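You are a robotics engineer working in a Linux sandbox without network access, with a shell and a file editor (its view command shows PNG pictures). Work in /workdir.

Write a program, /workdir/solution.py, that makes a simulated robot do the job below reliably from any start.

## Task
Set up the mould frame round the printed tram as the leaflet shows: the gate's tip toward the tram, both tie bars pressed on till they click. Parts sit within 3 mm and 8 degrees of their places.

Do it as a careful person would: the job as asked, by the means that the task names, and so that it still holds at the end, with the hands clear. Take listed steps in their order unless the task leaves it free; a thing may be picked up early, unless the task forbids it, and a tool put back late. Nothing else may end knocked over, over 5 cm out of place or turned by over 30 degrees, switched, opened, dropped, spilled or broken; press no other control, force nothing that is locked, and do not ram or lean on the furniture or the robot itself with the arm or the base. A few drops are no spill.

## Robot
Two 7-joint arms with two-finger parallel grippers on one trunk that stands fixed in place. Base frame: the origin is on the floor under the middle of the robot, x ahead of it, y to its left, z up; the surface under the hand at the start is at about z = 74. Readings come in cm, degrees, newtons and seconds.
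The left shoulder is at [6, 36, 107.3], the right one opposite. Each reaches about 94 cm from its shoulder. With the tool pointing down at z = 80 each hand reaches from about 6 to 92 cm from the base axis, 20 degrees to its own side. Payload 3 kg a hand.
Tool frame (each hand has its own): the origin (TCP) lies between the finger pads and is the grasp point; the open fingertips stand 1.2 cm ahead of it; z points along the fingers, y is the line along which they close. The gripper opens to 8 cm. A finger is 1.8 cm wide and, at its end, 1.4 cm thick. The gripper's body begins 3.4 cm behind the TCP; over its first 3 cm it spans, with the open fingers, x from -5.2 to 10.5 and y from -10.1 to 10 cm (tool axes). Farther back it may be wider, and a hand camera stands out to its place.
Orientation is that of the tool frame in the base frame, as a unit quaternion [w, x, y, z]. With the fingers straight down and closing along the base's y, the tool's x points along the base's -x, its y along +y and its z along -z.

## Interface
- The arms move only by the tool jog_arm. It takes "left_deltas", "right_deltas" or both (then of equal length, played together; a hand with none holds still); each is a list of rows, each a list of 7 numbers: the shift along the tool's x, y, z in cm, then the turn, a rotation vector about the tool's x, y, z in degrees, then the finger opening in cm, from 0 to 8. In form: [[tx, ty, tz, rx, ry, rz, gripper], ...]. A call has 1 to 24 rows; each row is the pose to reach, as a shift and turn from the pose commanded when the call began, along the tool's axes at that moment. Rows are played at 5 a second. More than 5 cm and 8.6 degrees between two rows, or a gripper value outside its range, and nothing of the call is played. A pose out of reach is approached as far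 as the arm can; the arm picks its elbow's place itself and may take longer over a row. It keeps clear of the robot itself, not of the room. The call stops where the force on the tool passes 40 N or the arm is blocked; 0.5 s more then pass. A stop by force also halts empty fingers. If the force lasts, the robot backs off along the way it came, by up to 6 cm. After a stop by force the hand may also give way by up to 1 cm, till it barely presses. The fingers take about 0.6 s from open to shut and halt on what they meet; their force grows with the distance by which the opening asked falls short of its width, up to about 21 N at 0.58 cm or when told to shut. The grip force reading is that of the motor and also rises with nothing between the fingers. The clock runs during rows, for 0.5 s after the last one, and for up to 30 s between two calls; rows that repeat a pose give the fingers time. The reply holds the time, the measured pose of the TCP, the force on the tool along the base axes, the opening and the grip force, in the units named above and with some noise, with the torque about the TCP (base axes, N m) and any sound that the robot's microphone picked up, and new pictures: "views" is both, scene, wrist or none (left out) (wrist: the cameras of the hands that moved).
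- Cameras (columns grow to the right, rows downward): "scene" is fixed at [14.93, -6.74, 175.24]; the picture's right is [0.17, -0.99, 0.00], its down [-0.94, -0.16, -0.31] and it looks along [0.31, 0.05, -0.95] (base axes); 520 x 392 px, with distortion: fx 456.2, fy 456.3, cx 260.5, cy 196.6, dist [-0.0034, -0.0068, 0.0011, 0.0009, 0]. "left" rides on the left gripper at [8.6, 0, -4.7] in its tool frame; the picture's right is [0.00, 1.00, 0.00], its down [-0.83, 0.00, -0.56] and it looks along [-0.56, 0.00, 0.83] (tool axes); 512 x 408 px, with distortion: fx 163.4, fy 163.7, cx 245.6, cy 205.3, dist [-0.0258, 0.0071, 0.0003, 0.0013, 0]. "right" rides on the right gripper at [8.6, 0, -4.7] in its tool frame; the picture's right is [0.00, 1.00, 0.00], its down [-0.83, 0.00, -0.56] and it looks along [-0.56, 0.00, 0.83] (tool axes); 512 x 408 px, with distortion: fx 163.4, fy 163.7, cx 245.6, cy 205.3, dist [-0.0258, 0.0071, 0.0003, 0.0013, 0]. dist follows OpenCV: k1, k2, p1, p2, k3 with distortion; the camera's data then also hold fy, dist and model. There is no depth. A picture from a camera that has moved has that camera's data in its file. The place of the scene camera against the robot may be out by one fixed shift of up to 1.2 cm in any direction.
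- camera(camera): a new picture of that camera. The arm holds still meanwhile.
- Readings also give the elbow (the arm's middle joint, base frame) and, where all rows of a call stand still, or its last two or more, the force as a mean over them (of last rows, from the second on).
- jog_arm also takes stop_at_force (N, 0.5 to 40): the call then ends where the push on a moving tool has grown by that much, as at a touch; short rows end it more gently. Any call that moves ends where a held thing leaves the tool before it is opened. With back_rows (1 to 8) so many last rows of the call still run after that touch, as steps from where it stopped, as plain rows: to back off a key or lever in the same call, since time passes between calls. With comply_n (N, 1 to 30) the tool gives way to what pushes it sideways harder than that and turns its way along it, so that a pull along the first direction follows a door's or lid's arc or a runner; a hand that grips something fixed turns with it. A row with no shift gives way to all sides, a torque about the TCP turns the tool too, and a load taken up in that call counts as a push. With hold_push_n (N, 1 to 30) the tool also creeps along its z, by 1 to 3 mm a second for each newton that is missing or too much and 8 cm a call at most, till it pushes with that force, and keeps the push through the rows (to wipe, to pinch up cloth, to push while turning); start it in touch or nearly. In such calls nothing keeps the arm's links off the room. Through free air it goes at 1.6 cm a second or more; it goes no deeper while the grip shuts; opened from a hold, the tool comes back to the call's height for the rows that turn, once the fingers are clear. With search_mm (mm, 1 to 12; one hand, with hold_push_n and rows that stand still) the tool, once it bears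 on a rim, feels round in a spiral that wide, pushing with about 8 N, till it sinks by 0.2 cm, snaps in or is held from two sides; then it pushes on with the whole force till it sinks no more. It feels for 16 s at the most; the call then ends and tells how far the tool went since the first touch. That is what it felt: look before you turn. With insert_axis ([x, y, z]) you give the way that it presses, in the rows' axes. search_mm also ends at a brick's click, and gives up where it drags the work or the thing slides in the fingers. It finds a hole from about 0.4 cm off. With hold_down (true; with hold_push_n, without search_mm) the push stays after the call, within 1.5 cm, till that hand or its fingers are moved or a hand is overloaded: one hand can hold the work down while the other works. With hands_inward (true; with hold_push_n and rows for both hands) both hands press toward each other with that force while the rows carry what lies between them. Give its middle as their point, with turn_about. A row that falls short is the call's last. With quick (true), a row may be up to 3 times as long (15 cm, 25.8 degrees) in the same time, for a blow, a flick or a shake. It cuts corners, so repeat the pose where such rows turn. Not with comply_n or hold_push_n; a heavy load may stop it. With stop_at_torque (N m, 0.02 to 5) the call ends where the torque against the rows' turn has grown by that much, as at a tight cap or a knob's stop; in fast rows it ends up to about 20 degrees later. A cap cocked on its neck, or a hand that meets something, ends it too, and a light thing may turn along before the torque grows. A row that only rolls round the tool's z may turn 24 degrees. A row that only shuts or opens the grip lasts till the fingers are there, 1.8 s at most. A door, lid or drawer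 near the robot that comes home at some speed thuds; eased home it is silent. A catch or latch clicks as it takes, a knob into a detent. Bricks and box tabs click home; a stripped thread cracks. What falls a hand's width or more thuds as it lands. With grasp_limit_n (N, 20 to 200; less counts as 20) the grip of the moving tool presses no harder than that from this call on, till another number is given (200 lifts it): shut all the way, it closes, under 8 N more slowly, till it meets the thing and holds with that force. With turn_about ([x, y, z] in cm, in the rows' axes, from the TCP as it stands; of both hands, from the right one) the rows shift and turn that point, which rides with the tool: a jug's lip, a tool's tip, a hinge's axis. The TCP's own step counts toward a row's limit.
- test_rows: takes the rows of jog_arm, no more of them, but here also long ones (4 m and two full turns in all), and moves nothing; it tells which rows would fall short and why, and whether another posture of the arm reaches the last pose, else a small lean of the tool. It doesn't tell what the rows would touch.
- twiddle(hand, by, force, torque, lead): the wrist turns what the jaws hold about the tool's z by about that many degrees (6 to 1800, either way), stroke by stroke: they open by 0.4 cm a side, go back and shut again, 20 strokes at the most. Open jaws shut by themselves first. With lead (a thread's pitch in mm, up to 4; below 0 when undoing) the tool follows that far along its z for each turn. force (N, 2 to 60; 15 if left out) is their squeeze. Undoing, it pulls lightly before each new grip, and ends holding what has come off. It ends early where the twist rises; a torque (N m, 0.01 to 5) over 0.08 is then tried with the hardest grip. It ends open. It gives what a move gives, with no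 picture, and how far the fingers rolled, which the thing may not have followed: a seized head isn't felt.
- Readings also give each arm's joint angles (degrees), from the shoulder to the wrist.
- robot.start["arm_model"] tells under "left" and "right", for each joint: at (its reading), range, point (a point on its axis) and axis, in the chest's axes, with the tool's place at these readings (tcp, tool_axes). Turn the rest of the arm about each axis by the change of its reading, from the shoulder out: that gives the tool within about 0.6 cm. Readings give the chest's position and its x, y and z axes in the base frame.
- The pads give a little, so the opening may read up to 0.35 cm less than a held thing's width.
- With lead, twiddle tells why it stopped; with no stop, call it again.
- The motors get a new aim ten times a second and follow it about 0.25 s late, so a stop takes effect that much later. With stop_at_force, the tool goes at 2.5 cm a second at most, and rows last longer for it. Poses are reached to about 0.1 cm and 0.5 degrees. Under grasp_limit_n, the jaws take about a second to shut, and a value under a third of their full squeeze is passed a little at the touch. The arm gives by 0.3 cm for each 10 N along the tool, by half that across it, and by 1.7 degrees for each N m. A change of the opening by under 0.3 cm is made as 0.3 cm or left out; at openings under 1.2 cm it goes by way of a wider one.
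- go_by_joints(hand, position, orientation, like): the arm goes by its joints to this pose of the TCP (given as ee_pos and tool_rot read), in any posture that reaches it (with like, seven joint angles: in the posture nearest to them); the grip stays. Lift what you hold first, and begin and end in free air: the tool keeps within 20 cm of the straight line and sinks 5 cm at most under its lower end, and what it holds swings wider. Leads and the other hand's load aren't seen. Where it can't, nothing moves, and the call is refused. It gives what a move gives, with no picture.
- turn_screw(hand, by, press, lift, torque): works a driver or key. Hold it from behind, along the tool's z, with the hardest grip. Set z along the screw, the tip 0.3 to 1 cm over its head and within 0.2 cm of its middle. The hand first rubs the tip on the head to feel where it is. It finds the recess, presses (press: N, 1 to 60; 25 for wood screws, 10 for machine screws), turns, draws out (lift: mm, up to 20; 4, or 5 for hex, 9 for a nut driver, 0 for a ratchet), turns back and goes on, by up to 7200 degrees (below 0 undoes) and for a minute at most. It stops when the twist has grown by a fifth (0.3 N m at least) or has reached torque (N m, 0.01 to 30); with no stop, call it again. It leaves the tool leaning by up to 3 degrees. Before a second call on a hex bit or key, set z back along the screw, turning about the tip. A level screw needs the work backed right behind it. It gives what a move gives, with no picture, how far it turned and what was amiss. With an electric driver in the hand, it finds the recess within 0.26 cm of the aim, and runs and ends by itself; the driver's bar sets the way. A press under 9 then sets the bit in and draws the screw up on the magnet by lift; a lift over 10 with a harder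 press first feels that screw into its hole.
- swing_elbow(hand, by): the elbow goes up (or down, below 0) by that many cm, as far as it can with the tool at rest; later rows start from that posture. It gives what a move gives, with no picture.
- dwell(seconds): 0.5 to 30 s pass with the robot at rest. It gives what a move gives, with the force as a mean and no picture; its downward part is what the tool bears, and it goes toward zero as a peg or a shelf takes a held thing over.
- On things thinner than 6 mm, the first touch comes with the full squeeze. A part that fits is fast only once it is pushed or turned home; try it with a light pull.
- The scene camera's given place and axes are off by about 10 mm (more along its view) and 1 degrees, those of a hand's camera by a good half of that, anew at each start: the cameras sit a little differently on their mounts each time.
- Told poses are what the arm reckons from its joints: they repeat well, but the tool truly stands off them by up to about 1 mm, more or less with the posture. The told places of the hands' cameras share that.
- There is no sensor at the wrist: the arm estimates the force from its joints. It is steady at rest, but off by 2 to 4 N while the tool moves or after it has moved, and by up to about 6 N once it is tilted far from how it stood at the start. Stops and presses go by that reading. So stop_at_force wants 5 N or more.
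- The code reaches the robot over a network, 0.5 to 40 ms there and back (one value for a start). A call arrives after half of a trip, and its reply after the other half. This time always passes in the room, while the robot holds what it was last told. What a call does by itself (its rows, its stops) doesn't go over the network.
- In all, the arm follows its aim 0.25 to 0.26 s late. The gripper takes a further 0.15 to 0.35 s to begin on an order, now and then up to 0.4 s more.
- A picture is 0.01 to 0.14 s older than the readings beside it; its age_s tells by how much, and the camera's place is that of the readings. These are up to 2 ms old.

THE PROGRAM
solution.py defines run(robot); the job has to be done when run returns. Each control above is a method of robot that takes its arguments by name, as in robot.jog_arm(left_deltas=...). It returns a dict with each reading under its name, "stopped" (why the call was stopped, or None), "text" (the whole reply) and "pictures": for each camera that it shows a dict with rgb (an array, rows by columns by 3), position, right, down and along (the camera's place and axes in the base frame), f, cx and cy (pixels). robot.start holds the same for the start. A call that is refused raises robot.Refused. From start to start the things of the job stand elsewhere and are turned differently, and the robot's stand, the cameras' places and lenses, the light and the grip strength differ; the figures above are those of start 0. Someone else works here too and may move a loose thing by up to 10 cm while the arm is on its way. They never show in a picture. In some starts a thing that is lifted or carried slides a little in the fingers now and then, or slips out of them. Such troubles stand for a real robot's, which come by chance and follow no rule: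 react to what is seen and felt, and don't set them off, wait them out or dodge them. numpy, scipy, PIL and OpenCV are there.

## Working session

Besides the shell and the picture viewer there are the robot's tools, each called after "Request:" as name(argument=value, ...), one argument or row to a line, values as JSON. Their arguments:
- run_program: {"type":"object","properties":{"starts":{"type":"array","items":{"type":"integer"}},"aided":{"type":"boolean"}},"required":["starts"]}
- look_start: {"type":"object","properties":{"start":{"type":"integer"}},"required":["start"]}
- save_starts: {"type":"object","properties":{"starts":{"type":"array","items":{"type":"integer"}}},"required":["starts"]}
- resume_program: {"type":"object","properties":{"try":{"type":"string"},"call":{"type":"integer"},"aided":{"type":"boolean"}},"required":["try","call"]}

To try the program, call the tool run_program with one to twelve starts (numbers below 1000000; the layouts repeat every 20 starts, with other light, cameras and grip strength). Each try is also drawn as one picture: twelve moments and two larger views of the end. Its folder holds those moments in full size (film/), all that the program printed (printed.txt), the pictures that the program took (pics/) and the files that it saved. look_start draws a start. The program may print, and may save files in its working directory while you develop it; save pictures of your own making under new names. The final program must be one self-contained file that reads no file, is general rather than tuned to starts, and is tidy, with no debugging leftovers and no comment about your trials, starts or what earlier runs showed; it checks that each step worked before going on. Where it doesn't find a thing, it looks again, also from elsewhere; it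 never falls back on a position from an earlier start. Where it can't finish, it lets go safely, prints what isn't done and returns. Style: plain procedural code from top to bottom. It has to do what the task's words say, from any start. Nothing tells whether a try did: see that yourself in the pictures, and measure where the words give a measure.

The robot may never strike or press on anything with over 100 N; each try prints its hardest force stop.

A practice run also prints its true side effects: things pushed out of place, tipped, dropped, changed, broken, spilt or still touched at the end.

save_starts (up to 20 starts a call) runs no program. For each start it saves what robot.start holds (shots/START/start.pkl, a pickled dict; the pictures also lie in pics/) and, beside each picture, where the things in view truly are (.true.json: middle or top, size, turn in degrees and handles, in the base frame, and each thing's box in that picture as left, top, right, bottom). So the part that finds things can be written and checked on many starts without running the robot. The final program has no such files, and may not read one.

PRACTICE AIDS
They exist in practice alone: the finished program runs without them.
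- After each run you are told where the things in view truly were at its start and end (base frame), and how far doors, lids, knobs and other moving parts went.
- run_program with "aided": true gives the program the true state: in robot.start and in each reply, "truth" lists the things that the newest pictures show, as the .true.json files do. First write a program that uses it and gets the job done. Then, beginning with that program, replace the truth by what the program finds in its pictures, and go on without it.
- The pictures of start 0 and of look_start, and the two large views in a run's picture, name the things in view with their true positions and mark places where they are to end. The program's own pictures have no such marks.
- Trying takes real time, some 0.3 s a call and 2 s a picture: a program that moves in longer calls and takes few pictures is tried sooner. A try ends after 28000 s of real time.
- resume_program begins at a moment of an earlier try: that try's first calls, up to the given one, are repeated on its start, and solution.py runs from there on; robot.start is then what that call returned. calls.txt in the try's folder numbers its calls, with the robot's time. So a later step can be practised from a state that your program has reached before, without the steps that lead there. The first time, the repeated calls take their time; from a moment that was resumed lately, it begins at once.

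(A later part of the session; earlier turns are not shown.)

```bash
cd /workdir && ls && wc -l src/* && cat mk.sh && cat src/a_head.py
```

```text
ba.py
basefit.pkl
basefit2.pkl
cal0.pkl
cal20.pkl
cs.py
dev.py
dv.py
fb.py
fb2.py
fp.py
lib0.py
main0.py
maps.py
mk.sh
mont.py
montage.py
o1.py
o1.txt
o2.py
o2.txt
o3.py
pics
runs
sf.py
shots
solution.py
src
start0
t1.py
t2.py
t3.py
t4.py
t5.py
v
x0.npy
  204 src/a_head.py
  157 src/b_see.py
  134 src/c_find.py
   98 src/d_room.py
  112 src/e_move.py
   66 src/g_survey.py
  158 src/h_plan.py
  119 src/k_pick.py
   33 src/y_run.py
   67 src/z_dev.py
 1148 total
#!/bin/sh
# mk.sh dev | final
cd /workdir
if [ "$1" = final ]; then cat src/[a-y]_*.py > solution.py; else cat src/[a-z]_*.py > solution.py; fi
python -c "import ast;ast.parse(open('solution.py').read())" && wc -l solution.py
"""Sets up the mould frame round the printed tram, in the leaflet's order.

Lengths are in cm and angles in degrees. A pose is a 4 x 4 matrix in the robot's base frame.
The frame's own axes are u (toward the red arrow), v (across) and z (up from the table).
"""
import functools
from types import SimpleNamespace

import cv2
import numpy as np
from scipy import ndimage
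from scipy.spatial import ConvexHull
from scipy.spatial.transform import Rotation

TABLE = 74.0
SIDE = {"left": 1, "right": -1}

job = SimpleNamespace()


# ---------------------------------------------------------------- poses

def shift(x=0.0, y=0.0, z=0.0):
    pose = np.eye(4)
    pose[:3, 3] = x, y, z
    return pose


def turn(axis, angle):
    pose = np.eye(4)
    pose[:3, :3] = Rotation.from_euler(axis, angle, degrees=True).as_matrix()
    return pose


def from_row(row):
    """The pose of a shift and a rotation vector."""
    pose = shift(*row[:3])
    pose[:3, :3] = Rotation.from_rotvec(np.array(row[3:6], float), degrees=True).as_matrix()
    return pose


def to_row(pose):
    return np.r_[pose[:3, 3], Rotation.from_matrix(pose[:3, :3]).as_rotvec(degrees=True)]


def inverse(pose):
    return np.linalg.inv(pose)


def apply(pose, points):
    return points @ pose[:3, :3].T + pose[:3, 3]


def unit(vectors):
    return vectors / np.linalg.norm(vectors, axis=-1, keepdims=True)


def gap(a, b):
    """The distance and the angle between two poses."""
    row = to_row(inverse(a) @ b)
    return np.linalg.norm(row[:3]), np.linalg.norm(row[3:])


def apart(a, b):
    """The level distance between two poses."""
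    return np.hypot(*(a[:2, 3] - b[:2, 3]))


DOWN = turn("y", 180)


# ---------------------------------------------------------------- shapes

def rect(x0, x1, y0, y1, z):
    return np.array([[x, y, z] for x in (x0, x1) for y in (y0, y1)], float)


def box(x0, x1, y0, y1, z0, z1):
    return np.vstack([rect(x0, x1, y0, y1, z0), rect(x0, x1, y0, y1, z1)])


def stack(x, y, *levels):
    """A convex solid of rectangles about (x, y), each given as (half length, half width, z)."""
    return np.vstack([rect(x - a, x + a, y - b, y + b, z) for a, b, z in levels])


def lathe(x, y, *levels):
    """A convex solid of circles about (x, y), each given as (radius, z)."""
    angles = np.radians(np.arange(0, 360, 15))
    return np.array([[x + r * np.cos(a), y + r * np.sin(a), z] for r, z in levels for a in angles])


def face_planes(solid):
    return np.unique(ConvexHull(solid).equations.round(6) + 0.0, axis=0)


def skin_points(solids, spacing):
    """Points spread over the faces of convex solids."""
    points = []
    for solid in solids:
        for triangle in solid[ConvexHull(solid).simplices]:
            n = int(np.linalg.norm(triangle - np.roll(triangle, 1, 0), axis=1).max() / spacing) + 1
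            points.append(np.array([(i, j, n - i - j) for i in range(n + 1) for j in range(n + 1 - i)]) @ triangle / n)
    points = np.vstack(points)
    return np.vstack([*solids, points[np.unique((points / spacing).round(), axis=0, return_index=True)[1]]])


def make_shape(solids, spacing):
    """A union of convex solids, with points along its outer edges and over its faces."""
    planes = [face_planes(solid) for solid in solids]
    edges = []
    for solid in solids:
        hull = ConvexHull(solid)
        for face, corners in enumerate(hull.simplices):
            for k, other in enumerate(hull.neighbors[face]):
                normals = hull.equations[[face, other], :3]
                p, q = solid[np.delete(corners, k)]
                length = np.linalg.norm(q - p)
                if other > face and normals[0] @ normals[1] < 0.999 and length > 0.08:
                    n = max(1, int(length / spacing))
                    edges += [[p + (q - p) * (i + 1) / (n + 1), (q - p) / length, *normals] for i in range(n)]
    edges = np.array(edges)
    point, a, b = edges[:, 0], edges[:, 2], edges[:, 3]
    cosine = (a * b).sum(1, keepdims=True)
    covered = np.zeros(len(edges), bool)
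    for probe in (a + unit(cosine * a - b), b + unit(cosine * b - a), a + b):
        for faces in planes:
            covered |= ((point + 0.01 * probe) @ faces[:, :3].T + faces[:, 3]).max(1) < 0
    corners = np.vstack(solids)
    return SimpleNamespace(solids=solids, planes=planes, edges=edges[~covered], skin=skin_points(solids, 0.4),
                           corners=corners, low=corners.min(0), high=corners.max(0))


PLATE, POST, STUD = 1.19, 6.45, 7.17
BED, POCKET = 1.65, 1.15
SHORT_SLOT, LONG_SLOT = 7.235, 3.135
BED_STUDS = [(-4.70, -1.80), (-4.70, 1.80), (2.77, 1.80)]
TRAM_POCKET, GATE_POCKET = -0.60, 5.01
BLOCK_SLOTS, BLOCK_FLOOR = (-6.9, -2.3, 2.3, 6.9), 0.8


def base_solids():
    lip = POST - 0.15
    post = [np.vstack([box(6.34, 7.02, 2.24, 2.915, PLATE, lip), rect(6.34, 6.87, 2.24, 2.765, POST)]),
            np.vstack([box(6.34, 8.13, 3.353, 4.025, PLATE, lip), rect(6.34, 8.13, 3.5, 4.025, POST)]),
            np.vstack([box(7.455, 8.13, 2.24, 4.025, PLATE, lip), rect(7.605, 8.13, 2.24, 4.025, POST)]),
            box(6.82, 7.61, 2.715, 3.505, PLATE, POST),
            stack(SHORT_SLOT, LONG_SLOT, (0.34, 0.34, POST), (0.34, 0.34, 7.02), (0.225, 0.225, STUD))]
    arrow = np.array([[u, v, z] for u, v in ((8.42, 0), (9.72, 1.21), (9.72, -1.21)) for z in (1.0, PLATE + 0.02)])
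    return [box(-9.97, 9.97, -5.17, 5.17, 0, PLATE), box(-12.17, 12.17, -1.17, 1.17, 0, 0.4), arrow,
            stack(-4.5, 0, (0.69, 0.69, PLATE), (0.69, 0.69, 1.82)),
            stack(3.0, 0, (0.43, 0.43, PLATE), (0.43, 0.43, 1.82))] + [
        solid * [i, j, 1] for solid in post for i in (-1, 1) for j in (-1, 1)]


def bed_solids():
    ends = [(-6.945, -3.235), (2.04, 4.07), (5.945, 6.945)]
    return ([box(x0, x1, -2.127, 2.127, 0, BED) for x0, x1 in ends]
            + [box(-6.235, 6.235, 1.036, 2.856, 0, BED) * [1, side, 1] for side in (-1, 1)]
            + [box(4.0, 6.0, 0.935, 2.127, 0, BED) * [1, side, 1] for side in (-1, 1)]
            + [box(-6.0, 6.0, -2.0, 2.0, 0, POCKET)]
            + [lathe(x, y, (0.35, BED), (0.35, 2.23)) for x, y in BED_STUDS])


def tram_solids():
    body = stack(0, 0, (2.42, 0.9, 0), (2.56, 1.0, 0.22), (2.56, 1.0, 1.87), (2.56, 0.66, 2.11))
    return [body] + [stack(x, 0, (0.32, 0.32, 2.0), (0.32, 0.32, 2.2)) for x in (-1.4, 0, 1.4)]


def gate_solids():
    tip = np.array([[x, side * y, z] for x, y, heights in ((-0.89, 0.69, (0.73, 1.68)), (-2.87, 0.24, (1.04, 1.36)))
                    for z in heights for side in (-1, 1)])
    return [stack(0, 0, (0.8, 0.8, 0), (0.89, 0.89, 0.25), (0.89, 0.89, 1.95)), tip]


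SHAPES = {
    "base": make_shape(base_solids(), 0.25),
    "bed": make_shape(bed_solids(), 0.2),
    "cone": make_shape([lathe(0, 0, (0.68, 0), (0.68, 1.11), (0.455, 1.645))], 0.1),
    "tram": make_shape(tram_solids(), 0.15),
    "gate": make_shape(gate_solids(), 0.12),
    "long wall": make_shape([box(-6.78, 6.78, -0.2, 0.2, 0, 5.1)], 0.2),
    "short wall": make_shape([box(-2.68, 2.68, -0.2, 0.2, 0, 5.1)], 0.15),
    "tie bar": make_shape([box(-4.025, 4.025, -0.9, 0.9, 0, 1.3)], 0.15),
    "block": make_shape([box(-4.0, 4.0, -8.8, 8.8, 0, 1.8)], 0.25),
}


def finger_solids(opening):
    """The two fingers in the tool frame."""
    y = opening / 2
    pad = box(-0.9, 0.9, y, y + 1.45, -0.7, 1.2)
    shank = np.vstack([rect(-0.9, 0.9, y + 0.6, y + 1.5, -0.7), box(-1.05, 1.05, y + 1.1, y + 2.65, -3.4, -2.4)])
    return [solid * [1, side, 1] for solid in (pad, shank) for side in (-1, 1)]


FINGER_SKIN = skin_points(finger_solids(0.02), 0.2)
BODY_SKIN = np.vstack([
    skin_points([stack(0, 0, (2.1, 10.2, -3.4), (3.3, 10.2, -8)), box(-5.2, 0, -1.7, 1.7, -7, -4.4),
                 box(0, 10.5, -1.6, 1.6, -7, -3.4)], 0.45),
    skin_points([box(-3.3, 3.3, -10.2, 10.2, -12.6, -8), box(-5.2, 10.5, -1.7, 1.7, -10, -7),
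                 lathe(0, 0, (8.5, -12.6), (8.5, -26))], 1.2)])
```

```bash
cd /workdir && cat src/b_see.py src/c_find.py
```

```text
# ---------------------------------------------------------------- pictures

def make_view(hand, picture, tool, opening):
    """A hand camera's picture, white-balanced on the gripper's grey body."""
    image = picture["rgb"].astype(np.float32)
    grey = np.median(image[375:400, 60:450].reshape(-1, 3), axis=0)
    image *= grey.mean() / grey
    image *= 130 / np.percentile(image[:300].mean(2), 65)
    axes = np.c_[picture["right"], picture["down"], picture["along"]]
    told = shift(*picture["position"])
    told[:3, :3] = Rotation.from_matrix(axes).as_matrix()
    lens = (picture["f"], picture["fy"], picture["cx"] - 0.5, picture["cy"] - 0.5, *picture["dist"])
    return SimpleNamespace(hand=hand, image=image, told=told, lens=lens, tool=tool, opening=opening, colours={})


def camera_pose(view):
    return view.told @ job.mount[view.hand]


def project(view, points):
    """The pixels of points; those that are not in front of the camera land far outside."""
    fx, fy, cx, cy, k1, k2, p1, p2, k3 = view.lens
    local = apply(inverse(camera_pose(view)), points)
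    ahead = local[..., 2] > 0.33 * np.linalg.norm(local, axis=-1)
    depth = np.where(ahead, local[..., 2], 1e3)
    x, y = local[..., 0] / depth, local[..., 1] / depth
    r = x * x + y * y
    gain = 1 + r * (k1 + r * (k2 + r * k3))
    pixels = np.stack([fx * (x * gain + 2 * p1 * x * y + p2 * (r + 2 * x * x)) + cx,
                       fy * (y * gain + p1 * (r + 2 * y * y) + 2 * p2 * x * y) + cy], -1)
    pixels[~ahead] = -1e4
    return pixels


def sample(image, pixels, how=cv2.INTER_LINEAR):
    pixels = pixels.astype(np.float32)
    return cv2.remap(image, pixels[..., 0], pixels[..., 1], how)


def silhouette(view, solids, pose):
    mask = np.zeros(view.image.shape[:2], np.uint8)
    for solid in solids:
        pixels = project(view, apply(pose, solid))
        pixels = pixels[pixels[:, 0] > -5e3]
        if len(pixels) > 2:
            cv2.fillConvexPoly(mask, cv2.convexHull((pixels * 16).astype(np.int32)), 255, cv2.LINE_AA, 4)
    return mask > 200


def open_area(view):
    """The pixels that the hand itself does not cover."""
    fingers = silhouette(view, finger_solids(view.opening), view.tool)
    body = project(view, apply(view.tool, np.array([[2.2, 0, -3.4]])))[0, 1]
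    area = cv2.dilate(fingers.astype(np.uint8), np.ones((3, 3), np.uint8)) == 0
    area[int(body) - 3:] = area[:3] = area[:, :3] = area[:, -3:] = False
    return area.astype(np.uint8)


def hidden(points, eye, things):
    """Which of the points lie behind one of the things, seen from the eye."""
    result = np.zeros(len(points), bool)
    for thing in things:
        local = apply(inverse(thing.pose), points)
        rays = apply(inverse(thing.pose), eye) - local
        shape = SHAPES[thing.kind]
        middle, radius = (shape.low + shape.high) / 2, np.linalg.norm(shape.high - shape.low) / 2
        near = np.flatnonzero(np.linalg.norm(np.cross(middle - local, unit(rays)), axis=1) < radius)
        for faces in shape.planes if len(near) else ():
            height = local[near] @ faces[:, :3].T + faces[:, 3] + 0.005
            slope = rays[near] @ faces[:, :3].T
            crossing = -height / np.where(abs(slope) < 1e-9, 1e-9, slope)
            enter = np.where(slope <= -1e-9, crossing, 0).max(1)
            leave = np.where(slope > -1e-9, crossing, 1).min(1)
            result[near] |= leave > enter + 1e-5
    return result


def make_thing(kind, pose):
    return SimpleNamespace(kind=kind, pose=pose, place=None)


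def visible_edges(view, thing, others):
    """Points on the edges of a thing that show in a view, and the edges' directions."""
    eye = camera_pose(view)[:3, 3]
    edges = SHAPES[thing.kind].edges
    rays = unit(apply(inverse(thing.pose), eye) - edges[:, 0])
    a, b = (rays * edges[:, 2]).sum(1), (rays * edges[:, 3]).sum(1)
    sharp = (edges[:, 2] * edges[:, 3]).sum(1) < 0.8
    edges = edges[(a * b < 0) | (sharp & (np.minimum(a, b) > 0.15))]
    points = apply(thing.pose, edges[:, 0])
    shown = sample(view.area, project(view, points)[None], cv2.INTER_NEAREST)[0] > 0
    edges, points = edges[shown], points[shown]
    shown = ~hidden(points, eye, [thing, *others])
    return points[shown], edges[shown, 1] @ thing.pose[:3, :3].T


def match_edges(view, thing, others, reach):
    """For each visible edge point: the pixels to the nearest edge in the picture, their change
    for each cm that the point moves, and how clear that edge is."""
    points, along = visible_edges(view, thing, others)
    pixels = project(view, points)
    change = np.stack([project(view, points + 0.01 * axis) - pixels for axis in np.eye(3)], -1) / 0.01
    tangent = (change @ along[..., None])[..., 0]
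    long_enough = np.linalg.norm(tangent, axis=1) > 0.25 * np.linalg.norm(change, axis=(1, 2))
    points, pixels, change, tangent = (a[long_enough] for a in (points, pixels, change, tangent))
    if not len(points):
        return points, np.zeros(0), points, np.zeros(0)
    tangent = unit(tangent)
    normal = tangent[:, ::-1] * [-1, 1]
    steps = np.arange(-reach - 1, reach + 1.01, 0.5)
    lines = pixels[:, None] + steps[:, None] * normal[:, None]
    profile = sum(sample(view.image, lines + k * tangent[:, None], cv2.INTER_CUBIC) for k in (-1, 0, 1)) / 3
    contrast = np.linalg.norm(profile[:, 2:] - profile[:, :-2], axis=2)
    before, peak, after = contrast[:, :-2], contrast[:, 1:-1], contrast[:, 2:]
    merit = (peak >= before) * (peak > after) * peak * np.exp(-(steps[2:-2] / reach) ** 2)
    best = np.arange(len(points)), merit.argmax(1)
    curve = np.minimum(before[best] - 2 * peak[best] + after[best], -1e-6)
    offset = steps[2:-2][best[1]] + np.clip(0.25 * (before[best] - after[best]) / curve, -0.5, 0.5)
    clarity = np.clip((peak[best] - 4) / 16, 0, 1) * (merit[best] > 0)
    return points, offset, (normal[:, None] @ change)[:, 0], clarity


def motion_rows(points, slopes, frame):
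    """How the pixels change when the points make a small shift and turn about a frame."""
    local, slopes = apply(inverse(frame), points), slopes @ frame[:3, :3]
    return np.c_[slopes, np.radians(np.cross(local, slopes))]


def fit(thing, views, others, spread, reaches, frame=None, mount_spread=(0,) * 6):
    """Lays the edges of a thing on those in the views. Spread is how far its pose may be off about
    the frame, mount_spread how far the camera's may be. Returns the pose and the share of edges found."""
    frame = shift(*thing.pose[:3, 3]) if frame is None else frame
    stiffness = 1 / np.maximum(np.r_[spread, mount_spread], 1e-4) ** 2
    total, pose, support = np.zeros(12), thing.pose, 0.0
    for reach in reaches:
        rows, offsets, clarities = [], [], []
        for view in views:
            points, offset, slopes, clarity = match_edges(view, make_thing(thing.kind, pose), others, reach)
            rows.append(np.c_[motion_rows(points, slopes, frame), -motion_rows(points, slopes, camera_pose(view))])
            offsets.append(offset)
            clarities.append(clarity)
        rows, offsets, clarities = np.vstack(rows), np.concatenate(offsets), np.concatenate(clarities)
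        if len(rows) < 8:
            return thing.pose, 0.0
        step = np.zeros(12)
        for scale in (0.6, 0.4, 0.3, 0.2, 0.2, 0.2):
            weights = clarities / (1 + ((offsets - rows @ step) / (scale * reach)) ** 2)
            step = np.linalg.solve(rows.T @ (rows * weights[:, None]) + np.diag(stiffness),
                                   rows.T @ (weights * offsets) - stiffness * total)
        total += step
        pose = frame @ from_row(total[:6]) @ inverse(frame) @ thing.pose
        if any(mount_spread):
            job.mount[views[0].hand] = job.mount[views[0].hand] @ from_row(step[6:])
        support = np.mean(np.sqrt(clarities) * (abs(offsets - rows @ step) < 0.8))
    return pose, support


# ---------------------------------------------------------------- finding things

COLOURS = {  # hue from and to, saturation from and to, brightness from and to
    "base": (195, 245, 0.14, 0.6, 0, 999),
    "mat": (30, 60, 0.085, 0.27, 55, 999),
    "block": (25, 40, 0.28, 0.58, 40, 999),
    "long wall": (190, 255, 0.15, 0.8, 50, 999),
    "short wall": (190, 255, 0.15, 0.8, 50, 999),
    "bed": (11, 26, 0.42, 1.1, 25, 999),
    "tram": (138, 180, 0.2, 0.62, 25, 999),
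    "gate": (-15, 10.5, 0.42, 1.1, 25, 999),
    "cone": (37, 58, 0.45, 1.1, 35, 999),
    "tie bar": (-360, 360, -1, 0.3, -99, 76),
}


def colour_map(view, kind):
    """How well each pixel matches the colour of a kind of thing, from 0 to 1."""
    if kind not in view.colours:
        hue0, hue1, pale, rich, dark, bright = COLOURS[kind]
        hue, saturation, value = cv2.split(cv2.cvtColor(cv2.GaussianBlur(view.image, (0, 0), 0.6), cv2.COLOR_RGB2HSV))
        hue = abs((hue - (hue0 + hue1) / 2 + 180) % 360 - 180)
        margins = [((hue1 - hue0) / 2 - hue) / 6, (saturation - pale) / 0.1, (rich - saturation) / 0.1,
                   (value - dark) / 16, (bright - value) / 16]
        view.colours[kind] = np.clip(0.5 + np.min(margins, axis=0), 0, 1)
    return view.colours[kind]


def colour_at(kind, grid, views, others):
    """How well a grid of points matches a colour, over the views that show them, near ones first."""
    seen, evidence = 1e-12, 0.0
    for view in views:
        area = view.area.copy()
        for thing in others:
            area[silhouette(view, SHAPES[thing.kind].solids, thing.pose)] = 0
        pixels = project(view, grid)
        weight = sample(area, pixels, cv2.INTER_NEAREST) / ((grid - camera_pose(view)[:3, 3]) ** 2).sum(-1) ** 2
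        seen, evidence = seen + weight, evidence + weight * sample(colour_map(view, kind), pixels)
    return (evidence / seen).astype(np.float32)


def footprint_peaks(kind, rest, views, others, middle, extent, count):
    """The poses near a point at which the footprint of a thing, resting so, best fills its colour."""
    cell, corners = 0.25, apply(rest, SHAPES[kind].corners)
    steps = np.arange(-extent, extent + cell, cell)
    height = min(corners[:, 2].max() / 2, 1.2)
    grid = np.stack(np.meshgrid(middle[0] + steps, middle[1] + steps, [TABLE + height]), -1)[:, :, 0]
    evidence = colour_at(kind, grid, views, others)
    radius = int(np.hypot(corners[:, 0], corners[:, 1]).max() / cell) + 8
    yaws = np.arange(0, 360, 7.5)
    scores = []
    for yaw in yaws:
        inner = np.zeros((2 * radius + 1,) * 2, np.uint8)
        outline = apply(turn("z", yaw), corners)[:, :2] / cell + radius
        cv2.fillConvexPoly(inner, cv2.convexHull((outline * 16).astype(np.int32)), 1, cv2.LINE_8, 4)
        distance = cv2.distanceTransform(1 - inner, cv2.DIST_L2, 3) * cell
        ring = (distance > 0.4) & (distance < 1.6)
        scores.append(cv2.filter2D(evidence, -1, inner / inner.sum() - ring / ring.sum(), borderType=cv2.BORDER_CONSTANT))
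    best, which = np.max(scores, axis=0), np.argmax(scores, axis=0)
    peaks = np.argwhere((best == ndimage.maximum_filter(best, 7)) & (best > 0.22))
    peaks = sorted(map(tuple, peaks), key=lambda cell_index: -best[cell_index])[:count]
    return [shift(*grid[at][:2], TABLE) @ turn("z", yaws[which[at]]) @ rest for at in peaks]


def colour_match(thing, views, others):
    """How much more of its colour lies within the outline of a thing than round it."""
    inside, outside = [], []
    for view in views:
        area = view.area > 0
        for other in others:
            area &= ~silhouette(view, SHAPES[other.kind].solids, other.pose)
        outline = silhouette(view, SHAPES[thing.kind].solids, thing.pose).astype(np.uint8)
        ring = cv2.dilate(outline, np.ones((11, 11), np.uint8)) > cv2.dilate(outline, np.ones((5, 5), np.uint8))
        inside.append(colour_map(view, thing.kind)[area & (outline > 0)])
        outside.append(colour_map(view, thing.kind)[area & ring])
    inside, outside = np.concatenate(inside), np.concatenate(outside)
    return inside.mean() - outside.mean() if min(len(inside), len(outside)) > 12 else 0.0


def spun(thing, angle):
    """The pose of a thing when it is turned on the spot."""
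    shape = SHAPES[thing.kind]
    middle = shift(*apply(thing.pose, shape.skin.mean(0)))
    return middle @ turn("z", angle) @ inverse(middle) @ thing.pose


def best_fit(kind, pose, views, others):
    """Fits a thing from a rough pose, trying the ways round that look alike. Returns it with a score."""
    results = []
    for angle in {"bed": (0, 180), "gate": range(0, 360, 60)}.get(kind, (0,)):
        thing = make_thing(kind, spun(make_thing(kind, pose), angle))
        thing.pose, _ = fit(thing, views, others, (1, 1, 0, 0, 0, 15), (5, 4, 3, 2))
        thing.pose, support = fit(thing, views, others, (0.3, 0.3, 0.1, 0.5, 0.5, 5), (2, 1.5))
        thing.colour, thing.support = colour_match(thing, views, others), support
        thing.score = thing.colour * support
        results.append(thing)
    return max(results, key=lambda thing: thing.score)


def overlap(a, b):
    """Whether two things claim the same room."""
    shape = SHAPES[b.kind]
    local = apply(inverse(b.pose) @ a.pose, SHAPES[a.kind].skin)
    return np.mean(np.all((local > shape.low - 0.2) & (local < shape.high + 0.2), axis=1)) > 0.3


def find(kind, views, others, middle, extent, count):
    """The things of a kind that the views show near a point, best first."""
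    found = [best_fit(kind, pose, views, others)
             for pose in footprint_peaks(kind, np.eye(4), views, others, middle, extent, count + 4)]
    kept = []
    for thing in sorted(found, key=lambda thing: -thing.score):
        if thing.score > 0.25 and not any(overlap(thing, other) for other in kept + others):
            kept.append(thing)
    return kept[:count]


def walls_in(block, views, others):
    """The walls that stand in the slots of the block."""
    walls = [make_thing("short wall", block.pose @ shift(0, y, BLOCK_FLOOR)) for y in BLOCK_SLOTS]
    for _ in range(2):
        for slot, y in enumerate(BLOCK_SLOTS):
            rest = [wall for wall in walls[:slot] + walls[slot + 1:] if wall]
            options = [make_thing(kind, block.pose @ shift(0, y, BLOCK_FLOOR)) for kind in ("long wall", "short wall")]
            for wall in options:
                wall.pose, support = fit(wall, views, [block, *rest, *others], (0.5, 0.2, 0, 0, 0, 1), (4, 3, 2, 1.5),
                                         wall.pose)
                wall.colour = colour_match(wall, views, rest + others)
                wall.score = support * wall.colour
            best = max(options, key=lambda wall: wall.score)
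            walls[slot] = best if best.score > 0.1 else None
    return [wall for wall in walls if wall]
```

```bash
cd /workdir && cat src/d_room.py src/e_move.py src/g_survey.py
```

```text
# ---------------------------------------------------------------- room for the hand

CELL, MAP_CORNER, MAP_SIZE = 0.1, np.array([15.0, -65.0]), (900, 1300)
MARGINS = (0.1, 0.2, 0.4, 0.8)


def stereo_points(view, neighbours):
    """Points above the table on which a view and its neighbours agree, found by sweeping a level plane."""
    def straighten(source):
        fx, fy, cx, cy, *distortion = source.lens
        matrix = np.array([[fx, 0, cx], [0, fy, cy], [0, 0, 1]])
        grey = cv2.GaussianBlur(source.image.mean(2), (0, 0), 0.8)
        grey = cv2.undistort(np.where(source.area > 0, grey, -1e4).astype(np.float32), matrix, np.array(distortion))
        return grey, camera_pose(source)[:3, :3] @ np.linalg.inv(matrix), camera_pose(source)[:3, 3]

    def mean(image):
        return cv2.blur(image, (9, 9))

    grey, rays, eye = straighten(view)
    spread = np.sqrt(np.maximum(mean(grey ** 2) - mean(grey) ** 2, 1))
    others = [straighten(source) for source in neighbours]
    drops = 1 / np.linspace(1 / (eye[2] - TABLE + 2), 1 / 11, 110)
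    scores = np.ones((len(drops), *grey.shape), np.float32)
    for score, drop in zip(scores, drops):
        for other, other_rays, other_eye in others:
            warp = np.linalg.inv(other_rays) @ (rays - np.outer(eye - other_eye, rays[2]) / drop)
            moved = cv2.warpPerspective(other, warp, grey.shape[::-1], borderValue=-1e4,
                                        flags=cv2.INTER_LINEAR | cv2.WARP_INVERSE_MAP)
            likeness = mean(grey * moved) - mean(grey) * mean(moved)
            variance = (spread ** 2 + mean(moved ** 2) - mean(moved) ** 2) / 2
            np.minimum(score, np.where(mean(moved) > 0, likeness / np.maximum(variance, 1), 0), out=score)
    level, best = scores.argmax(0), scores.max(0)
    scores[abs(np.arange(len(drops), dtype=np.int16)[:, None, None] - level.astype(np.int16)) < 8] = 0
    sure = (best > 0.8) & (best > scores.max(0) + 0.1) & (spread > 4) & (mean(grey) > 0)
    agreeing = sum(np.roll(sure, step, (0, 1)) & (abs(np.roll(level, step, (0, 1)) - level) < 3)
                   for step in np.ndindex(5, 5))
    rows, columns = np.nonzero(sure & (agreeing > 14))
    directions = np.c_[columns, rows, np.ones(len(rows))] @ rays.T
    points = eye - directions * (drops[level[rows, columns]] / directions[:, 2])[:, None]
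    return points[(directions[:, 2] < -0.2) & (points[:, 2] > TABLE + 1.5)]


def map_cells(points):
    cells = ((points[..., :2] - MAP_CORNER) / CELL).round().astype(int)
    return tuple(np.clip(cells, 0, np.array(MAP_SIZE) - 1).T)


def paint(heights, things):
    """Raises a height map to the tops of things."""
    heights = heights.copy()
    solids = [apply(thing.pose, solid) for thing in things for solid in SHAPES[thing.kind].solids]
    layer = np.zeros(MAP_SIZE, np.float32)
    for solid in sorted(solids, key=lambda solid: solid[:, 2].max()):
        outline = ((solid[:, :2] - MAP_CORNER) / CELL * 16)[:, ::-1].astype(np.int32)
        cv2.fillConvexPoly(layer, cv2.convexHull(outline), float(solid[:, 2].max() - TABLE), cv2.LINE_8, 4)
    return np.maximum(heights, layer)


def widen(heights, margin):
    size = 2 * round(margin / CELL) + 1
    return cv2.dilate(heights, cv2.getStructuringElement(cv2.MORPH_ELLIPSE, (size, size)))


def map_surroundings(points, views, things):
    """The heights of whatever stands about and is none of the known things, and where the mat lies."""
    axes = [corner + 0.5 * (np.arange(size // 5) + 0.4) for corner, size in zip(MAP_CORNER, MAP_SIZE)]
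    grid = np.stack(np.meshgrid(*axes, [TABLE], indexing="ij"), -1)[:, :, 0]
    mat = cv2.resize(colour_at("mat", grid, views, things), MAP_SIZE[::-1]) > 0.6
    known = widen(paint(np.zeros(MAP_SIZE, np.float32), things), 2.0) > 0
    _, which, counts = np.unique((points / 1.2).round(), axis=0, return_inverse=True, return_counts=True)
    points = points[(counts[which.ravel()] > 5) & ~(mat | known)[map_cells(points)]]
    heights = np.zeros(MAP_SIZE, np.float32)
    np.maximum.at(heights, map_cells(points), points[:, 2] - TABLE)
    heights = cv2.morphologyEx(heights, cv2.MORPH_CLOSE, np.ones((31, 31), np.uint8))
    patches, _ = ndimage.label(cv2.erode(mat.astype(np.uint8), np.ones((11, 11), np.uint8)))
    largest = patches == np.argmax(np.bincount(patches.ravel())[1:]) + 1
    mat = cv2.fillConvexPoly(np.zeros(MAP_SIZE, np.uint8), cv2.convexHull(cv2.findNonZero(largest.astype(np.uint8))), 1)
    return np.maximum(widen(heights, 0.2), widen(heights * (heights > 9), 0.8)), mat > 0


def make_room(things):
    """Height maps of everything, widened by each of the margins."""
    heights = paint(job.surroundings, things)
    return [widen(heights, margin) for margin in MARGINS]


def clearance(room, tool, opening):
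    """The widest margin that the hand keeps at a pose, and so on its way straight down to it."""
    fingers = FINGER_SKIN + np.sign(FINGER_SKIN) * [0, opening / 2, 0]
    points = apply(tool, np.vstack([fingers, BODY_SKIN]))
    cells, height, kept = map_cells(points), points[:, 2] - TABLE, 0.0
    for margin, heights in zip(MARGINS, room):
        if (height - heights[cells]).min() < 0.1:
            break
        kept = margin
    return kept


# ---------------------------------------------------------------- moving

def reading(hand, name):
    return np.array(job.reply[f"{hand}_{name}"], float)


def tool_pose(hand):
    pose = shift(*reading(hand, "ee_pos"))
    pose[:3, :3] = Rotation.from_quat(np.roll(reading(hand, "tool_rot"), -1)).as_matrix()
    return pose


def take_view(hand):
    picture = job.robot.camera(camera=hand)["pictures"][hand]
    view = make_view(hand, picture, tool_pose(hand), float(reading(hand, "grip_width")))
    view.area = open_area(view)
    return view


def shoulder(hand):
    return np.array(job.robot.start["chest position"]) + job.robot.start["arm_model"][hand]["point"][1]


def heading(hand, pose):
    """The tool's turn about the vertical, and how far that is from the middle of the wrist's range."""
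    x, y, _ = pose[:3, 3] - shoulder(hand)
    middle = np.degrees(np.arctan2(y, x)) - 45 * SIDE[hand]
    _, _, sine, cosine = Rotation.from_matrix((pose @ DOWN)[:3, :3]).as_quat()
    roll = (2 * np.degrees(np.arctan2(sine, cosine)) - middle + 180) % 360 - 180
    return middle + roll, roll


def spare_reach(hand, pose):
    """How much farther the arm could stretch from this pose of the tool."""
    axis = pose[:3, 2]
    arm = pose[:3, 3] - 20.7 * axis - shoulder(hand)
    return 71.9 - np.hypot(arm @ axis, np.linalg.norm(np.cross(arm, axis)) - 8.8)


def path(hand, start, goal, stride=4.0):
    """Poses on a straight line, turning the way round that the wrist can."""
    yaws = [heading(hand, pose)[0] for pose in (start, goal)]
    if gap(start, goal)[1] < 20:
        yaws[1] = yaws[0] + (yaws[1] - yaws[0] + 180) % 360 - 180
    leans = [to_row(turn("z", -yaw) @ pose @ DOWN)[3:] for yaw, pose in zip(yaws, (start, goal))]
    angle = abs(yaws[1] - yaws[0]) + np.linalg.norm(leans[1] - leans[0])
    count = int(max(gap(start, goal)[0] / stride, angle / 8)) + 1
    ends = [np.r_[pose[:3, 3], yaw, lean] for pose, yaw, lean in zip((start, goal), yaws, leans)]
    return [shift(*step[:3]) @ turn("z", step[3]) @ from_row([0, 0, 0, *step[4:]]) @ DOWN
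            for step in np.linspace(*ends, count + 1)[1:]]


def jog(hand, poses, **options):
    """Plays poses as rows. Returns why the arm stopped short, or None."""
    for first in range(0, len(poses), 20):
        batch = poses[first:first + 20]
        rows = [[*map(float, to_row(inverse(job.aim[hand]) @ pose)), float(job.opening[hand])] for pose in batch]
        job.reply = job.robot.jog_arm(**{f"{hand}_deltas": rows}, **options)
        job.aim[hand] = tool_pose(hand) if job.reply["stopped"] else batch[-1]
        if job.reply["stopped"]:
            return job.reply["stopped"]
    return None


def move(hand, goal, stride=4.0, **options):
    """Moves straight through free air. Returns whether the tool arrived."""
    for _ in range(3):
        if jog(hand, path(hand, job.aim[hand], goal, stride) + [goal], **options):
            return False
        miss = to_row(inverse(goal) @ tool_pose(hand))
        if np.linalg.norm(miss[:3]) < 0.2 and np.linalg.norm(miss[3:]) < 1.0:
            job.aim[hand] = goal @ from_row(0.2 * miss)
            return True
        job.aim[hand] = tool_pose(hand)
    return False


def set_opening(hand, opening):
    job.opening[hand] = opening
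    jog(hand, [job.aim[hand]] * 3)
    return float(reading(hand, "grip_width"))


def above(x, y, height, yaw=0.0):
    """The tool pointing down at a height over the table."""
    return shift(x, y, TABLE + height) @ turn("z", yaw) @ DOWN


def travel(hand, goal, lowest=12):
    """Goes to a pose over everything that stands in the way: up, across and straight down."""
    other = next(name for name in SIDE if name != hand)
    if gap(job.aim[other], parking(other))[0] > 1 and gap(goal, parking(hand))[0] > 1:
        travel(other, parking(other), 24)
    room = make_room(job.things)
    for height in (lowest, 16, 20, 25, 30):
        ends = [shift(z=max(TABLE + max(height, lowest) - pose[2, 3], 0)) @ pose for pose in (job.aim[hand], goal)]
        if all(clearance(room, pose, job.opening[hand]) == MARGINS[-1] for pose in path(hand, *ends, 1.5)):
            break
    return all(gap(job.aim[hand], pose)[0] + gap(job.aim[hand], pose)[1] < 0.05 or move(hand, pose)
               for pose in (*ends, goal))


def parking(hand):
    return above(36, 48 * SIDE[hand], 30)


def lower(hand, goal, force=8):
    """Moves slowly toward a pose till the tool gets there or meets something. Returns how far short it is."""
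    jog(hand, path(hand, job.aim[hand], goal, 0.5) + [goal], stop_at_force=force)
    return gap(goal, tool_pose(hand))[0]


# ---------------------------------------------------------------- the survey

def sweep(hand):
    """Pictures from high up over this hand's half of the table."""
    inner = {"left": 8, "right": -2}[hand]
    stations = [(44, inner + 12 * SIDE[hand], 28)]
    stations += [(54 + 6 * (i % 2), inner + (24 - 6 * i) * SIDE[hand], 30) for i in range(5)]
    return [take_view(hand) for station in stations if travel(hand, above(*station), 28)]


def find_base(views):
    """Finds the base and, roughly, how the camera of these views sits on its hand."""
    hand, results = views[0].hand, []
    for pose in footprint_peaks("base", np.eye(4), views, [], (58, 0), 40, 6):
        for angle in (0, 180):
            job.mount[hand] = np.eye(4)
            base = make_thing("base", pose @ turn("z", angle))
            base.pose, support = fit(base, views, [], (1, 1, 0, 0, 0, 5), (8, 6, 4, 3, 2, 1.5), None, (0.5,) * 6)
            arrow = apply(base.pose, np.array([[[9.25, 0, PLATE]]]))
            red = max(sample(colour_map(view, "gate"), project(view, arrow))[0, 0] for view in views)
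            results.append((support + 0.1 * red, base, job.mount[hand]))
    score, base, job.mount[hand] = max(results, key=lambda result: result[0], default=(0, None, np.eye(4)))
    return base if score > 0.55 else None


def calibrate(hand, base, high_views):
    """Looks at the base from several sides to learn how the camera truly sits on the hand."""
    views = []
    sides = [base.pose @ turn("z", angle) @ DOWN for angle in (0, 90, 180, 270)]
    for side in sorted(sides, key=lambda pose: heading(hand, pose)[1] * -SIDE[hand]):
        for back, height in ((0, 11.5), (6, 15)):
            pose = shift(z=height) @ side @ shift(-back)
            if abs(heading(hand, pose)[1]) < 150 and spare_reach(hand, pose) > 1 and move(hand, pose):
                views.append(take_view(hand))
    for reaches in ((12, 10, 8, 6, 4, 3), (3, 2, 2, 1.5, 1.5)):
        base.pose, support = fit(base, views + high_views[::2], [], (1, 1, 0, 0, 0, 2), reaches, None, (0.7,) * 6)
        for view in views + high_views:
            view.area = open_area(view)
    return support


def find_rack(views, others, middle, extent):
    """The slotted block and the walls in it."""
    racks = [[block, *walls_in(block, views, others)] for block in find("block", views, others, middle, extent, 6)]
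    return max(racks, key=lambda rack: sum(thing.score for thing in rack), default=[])


def survey():
    """Learns where the base, the parts and the obstacles are. Returns whether the base was found."""
    views, points = [], []
    for hand in ("right", "left"):
        high = sweep(hand)
        base = find_base(high)
        if base is None or calibrate(hand, base, high) < 0.5:
            return False
        job.base[hand] = base.pose
        views += high
        points += [stereo_points(high[i], [high[i - 1], high[i + 1]]) for i in range(2, len(high) - 1)]
    job.things = [base]
    job.things += find_rack(views, job.things, (58, 0), 42)
    for kind in ("bed", "tram", "gate", "cone", "tie bar"):
        job.things += find(kind, views, job.things, (58, 0), 42, len(PLACES[kind]))
    job.surroundings, job.mat = map_surroundings(np.vstack(points), views, job.things)
    return True
```

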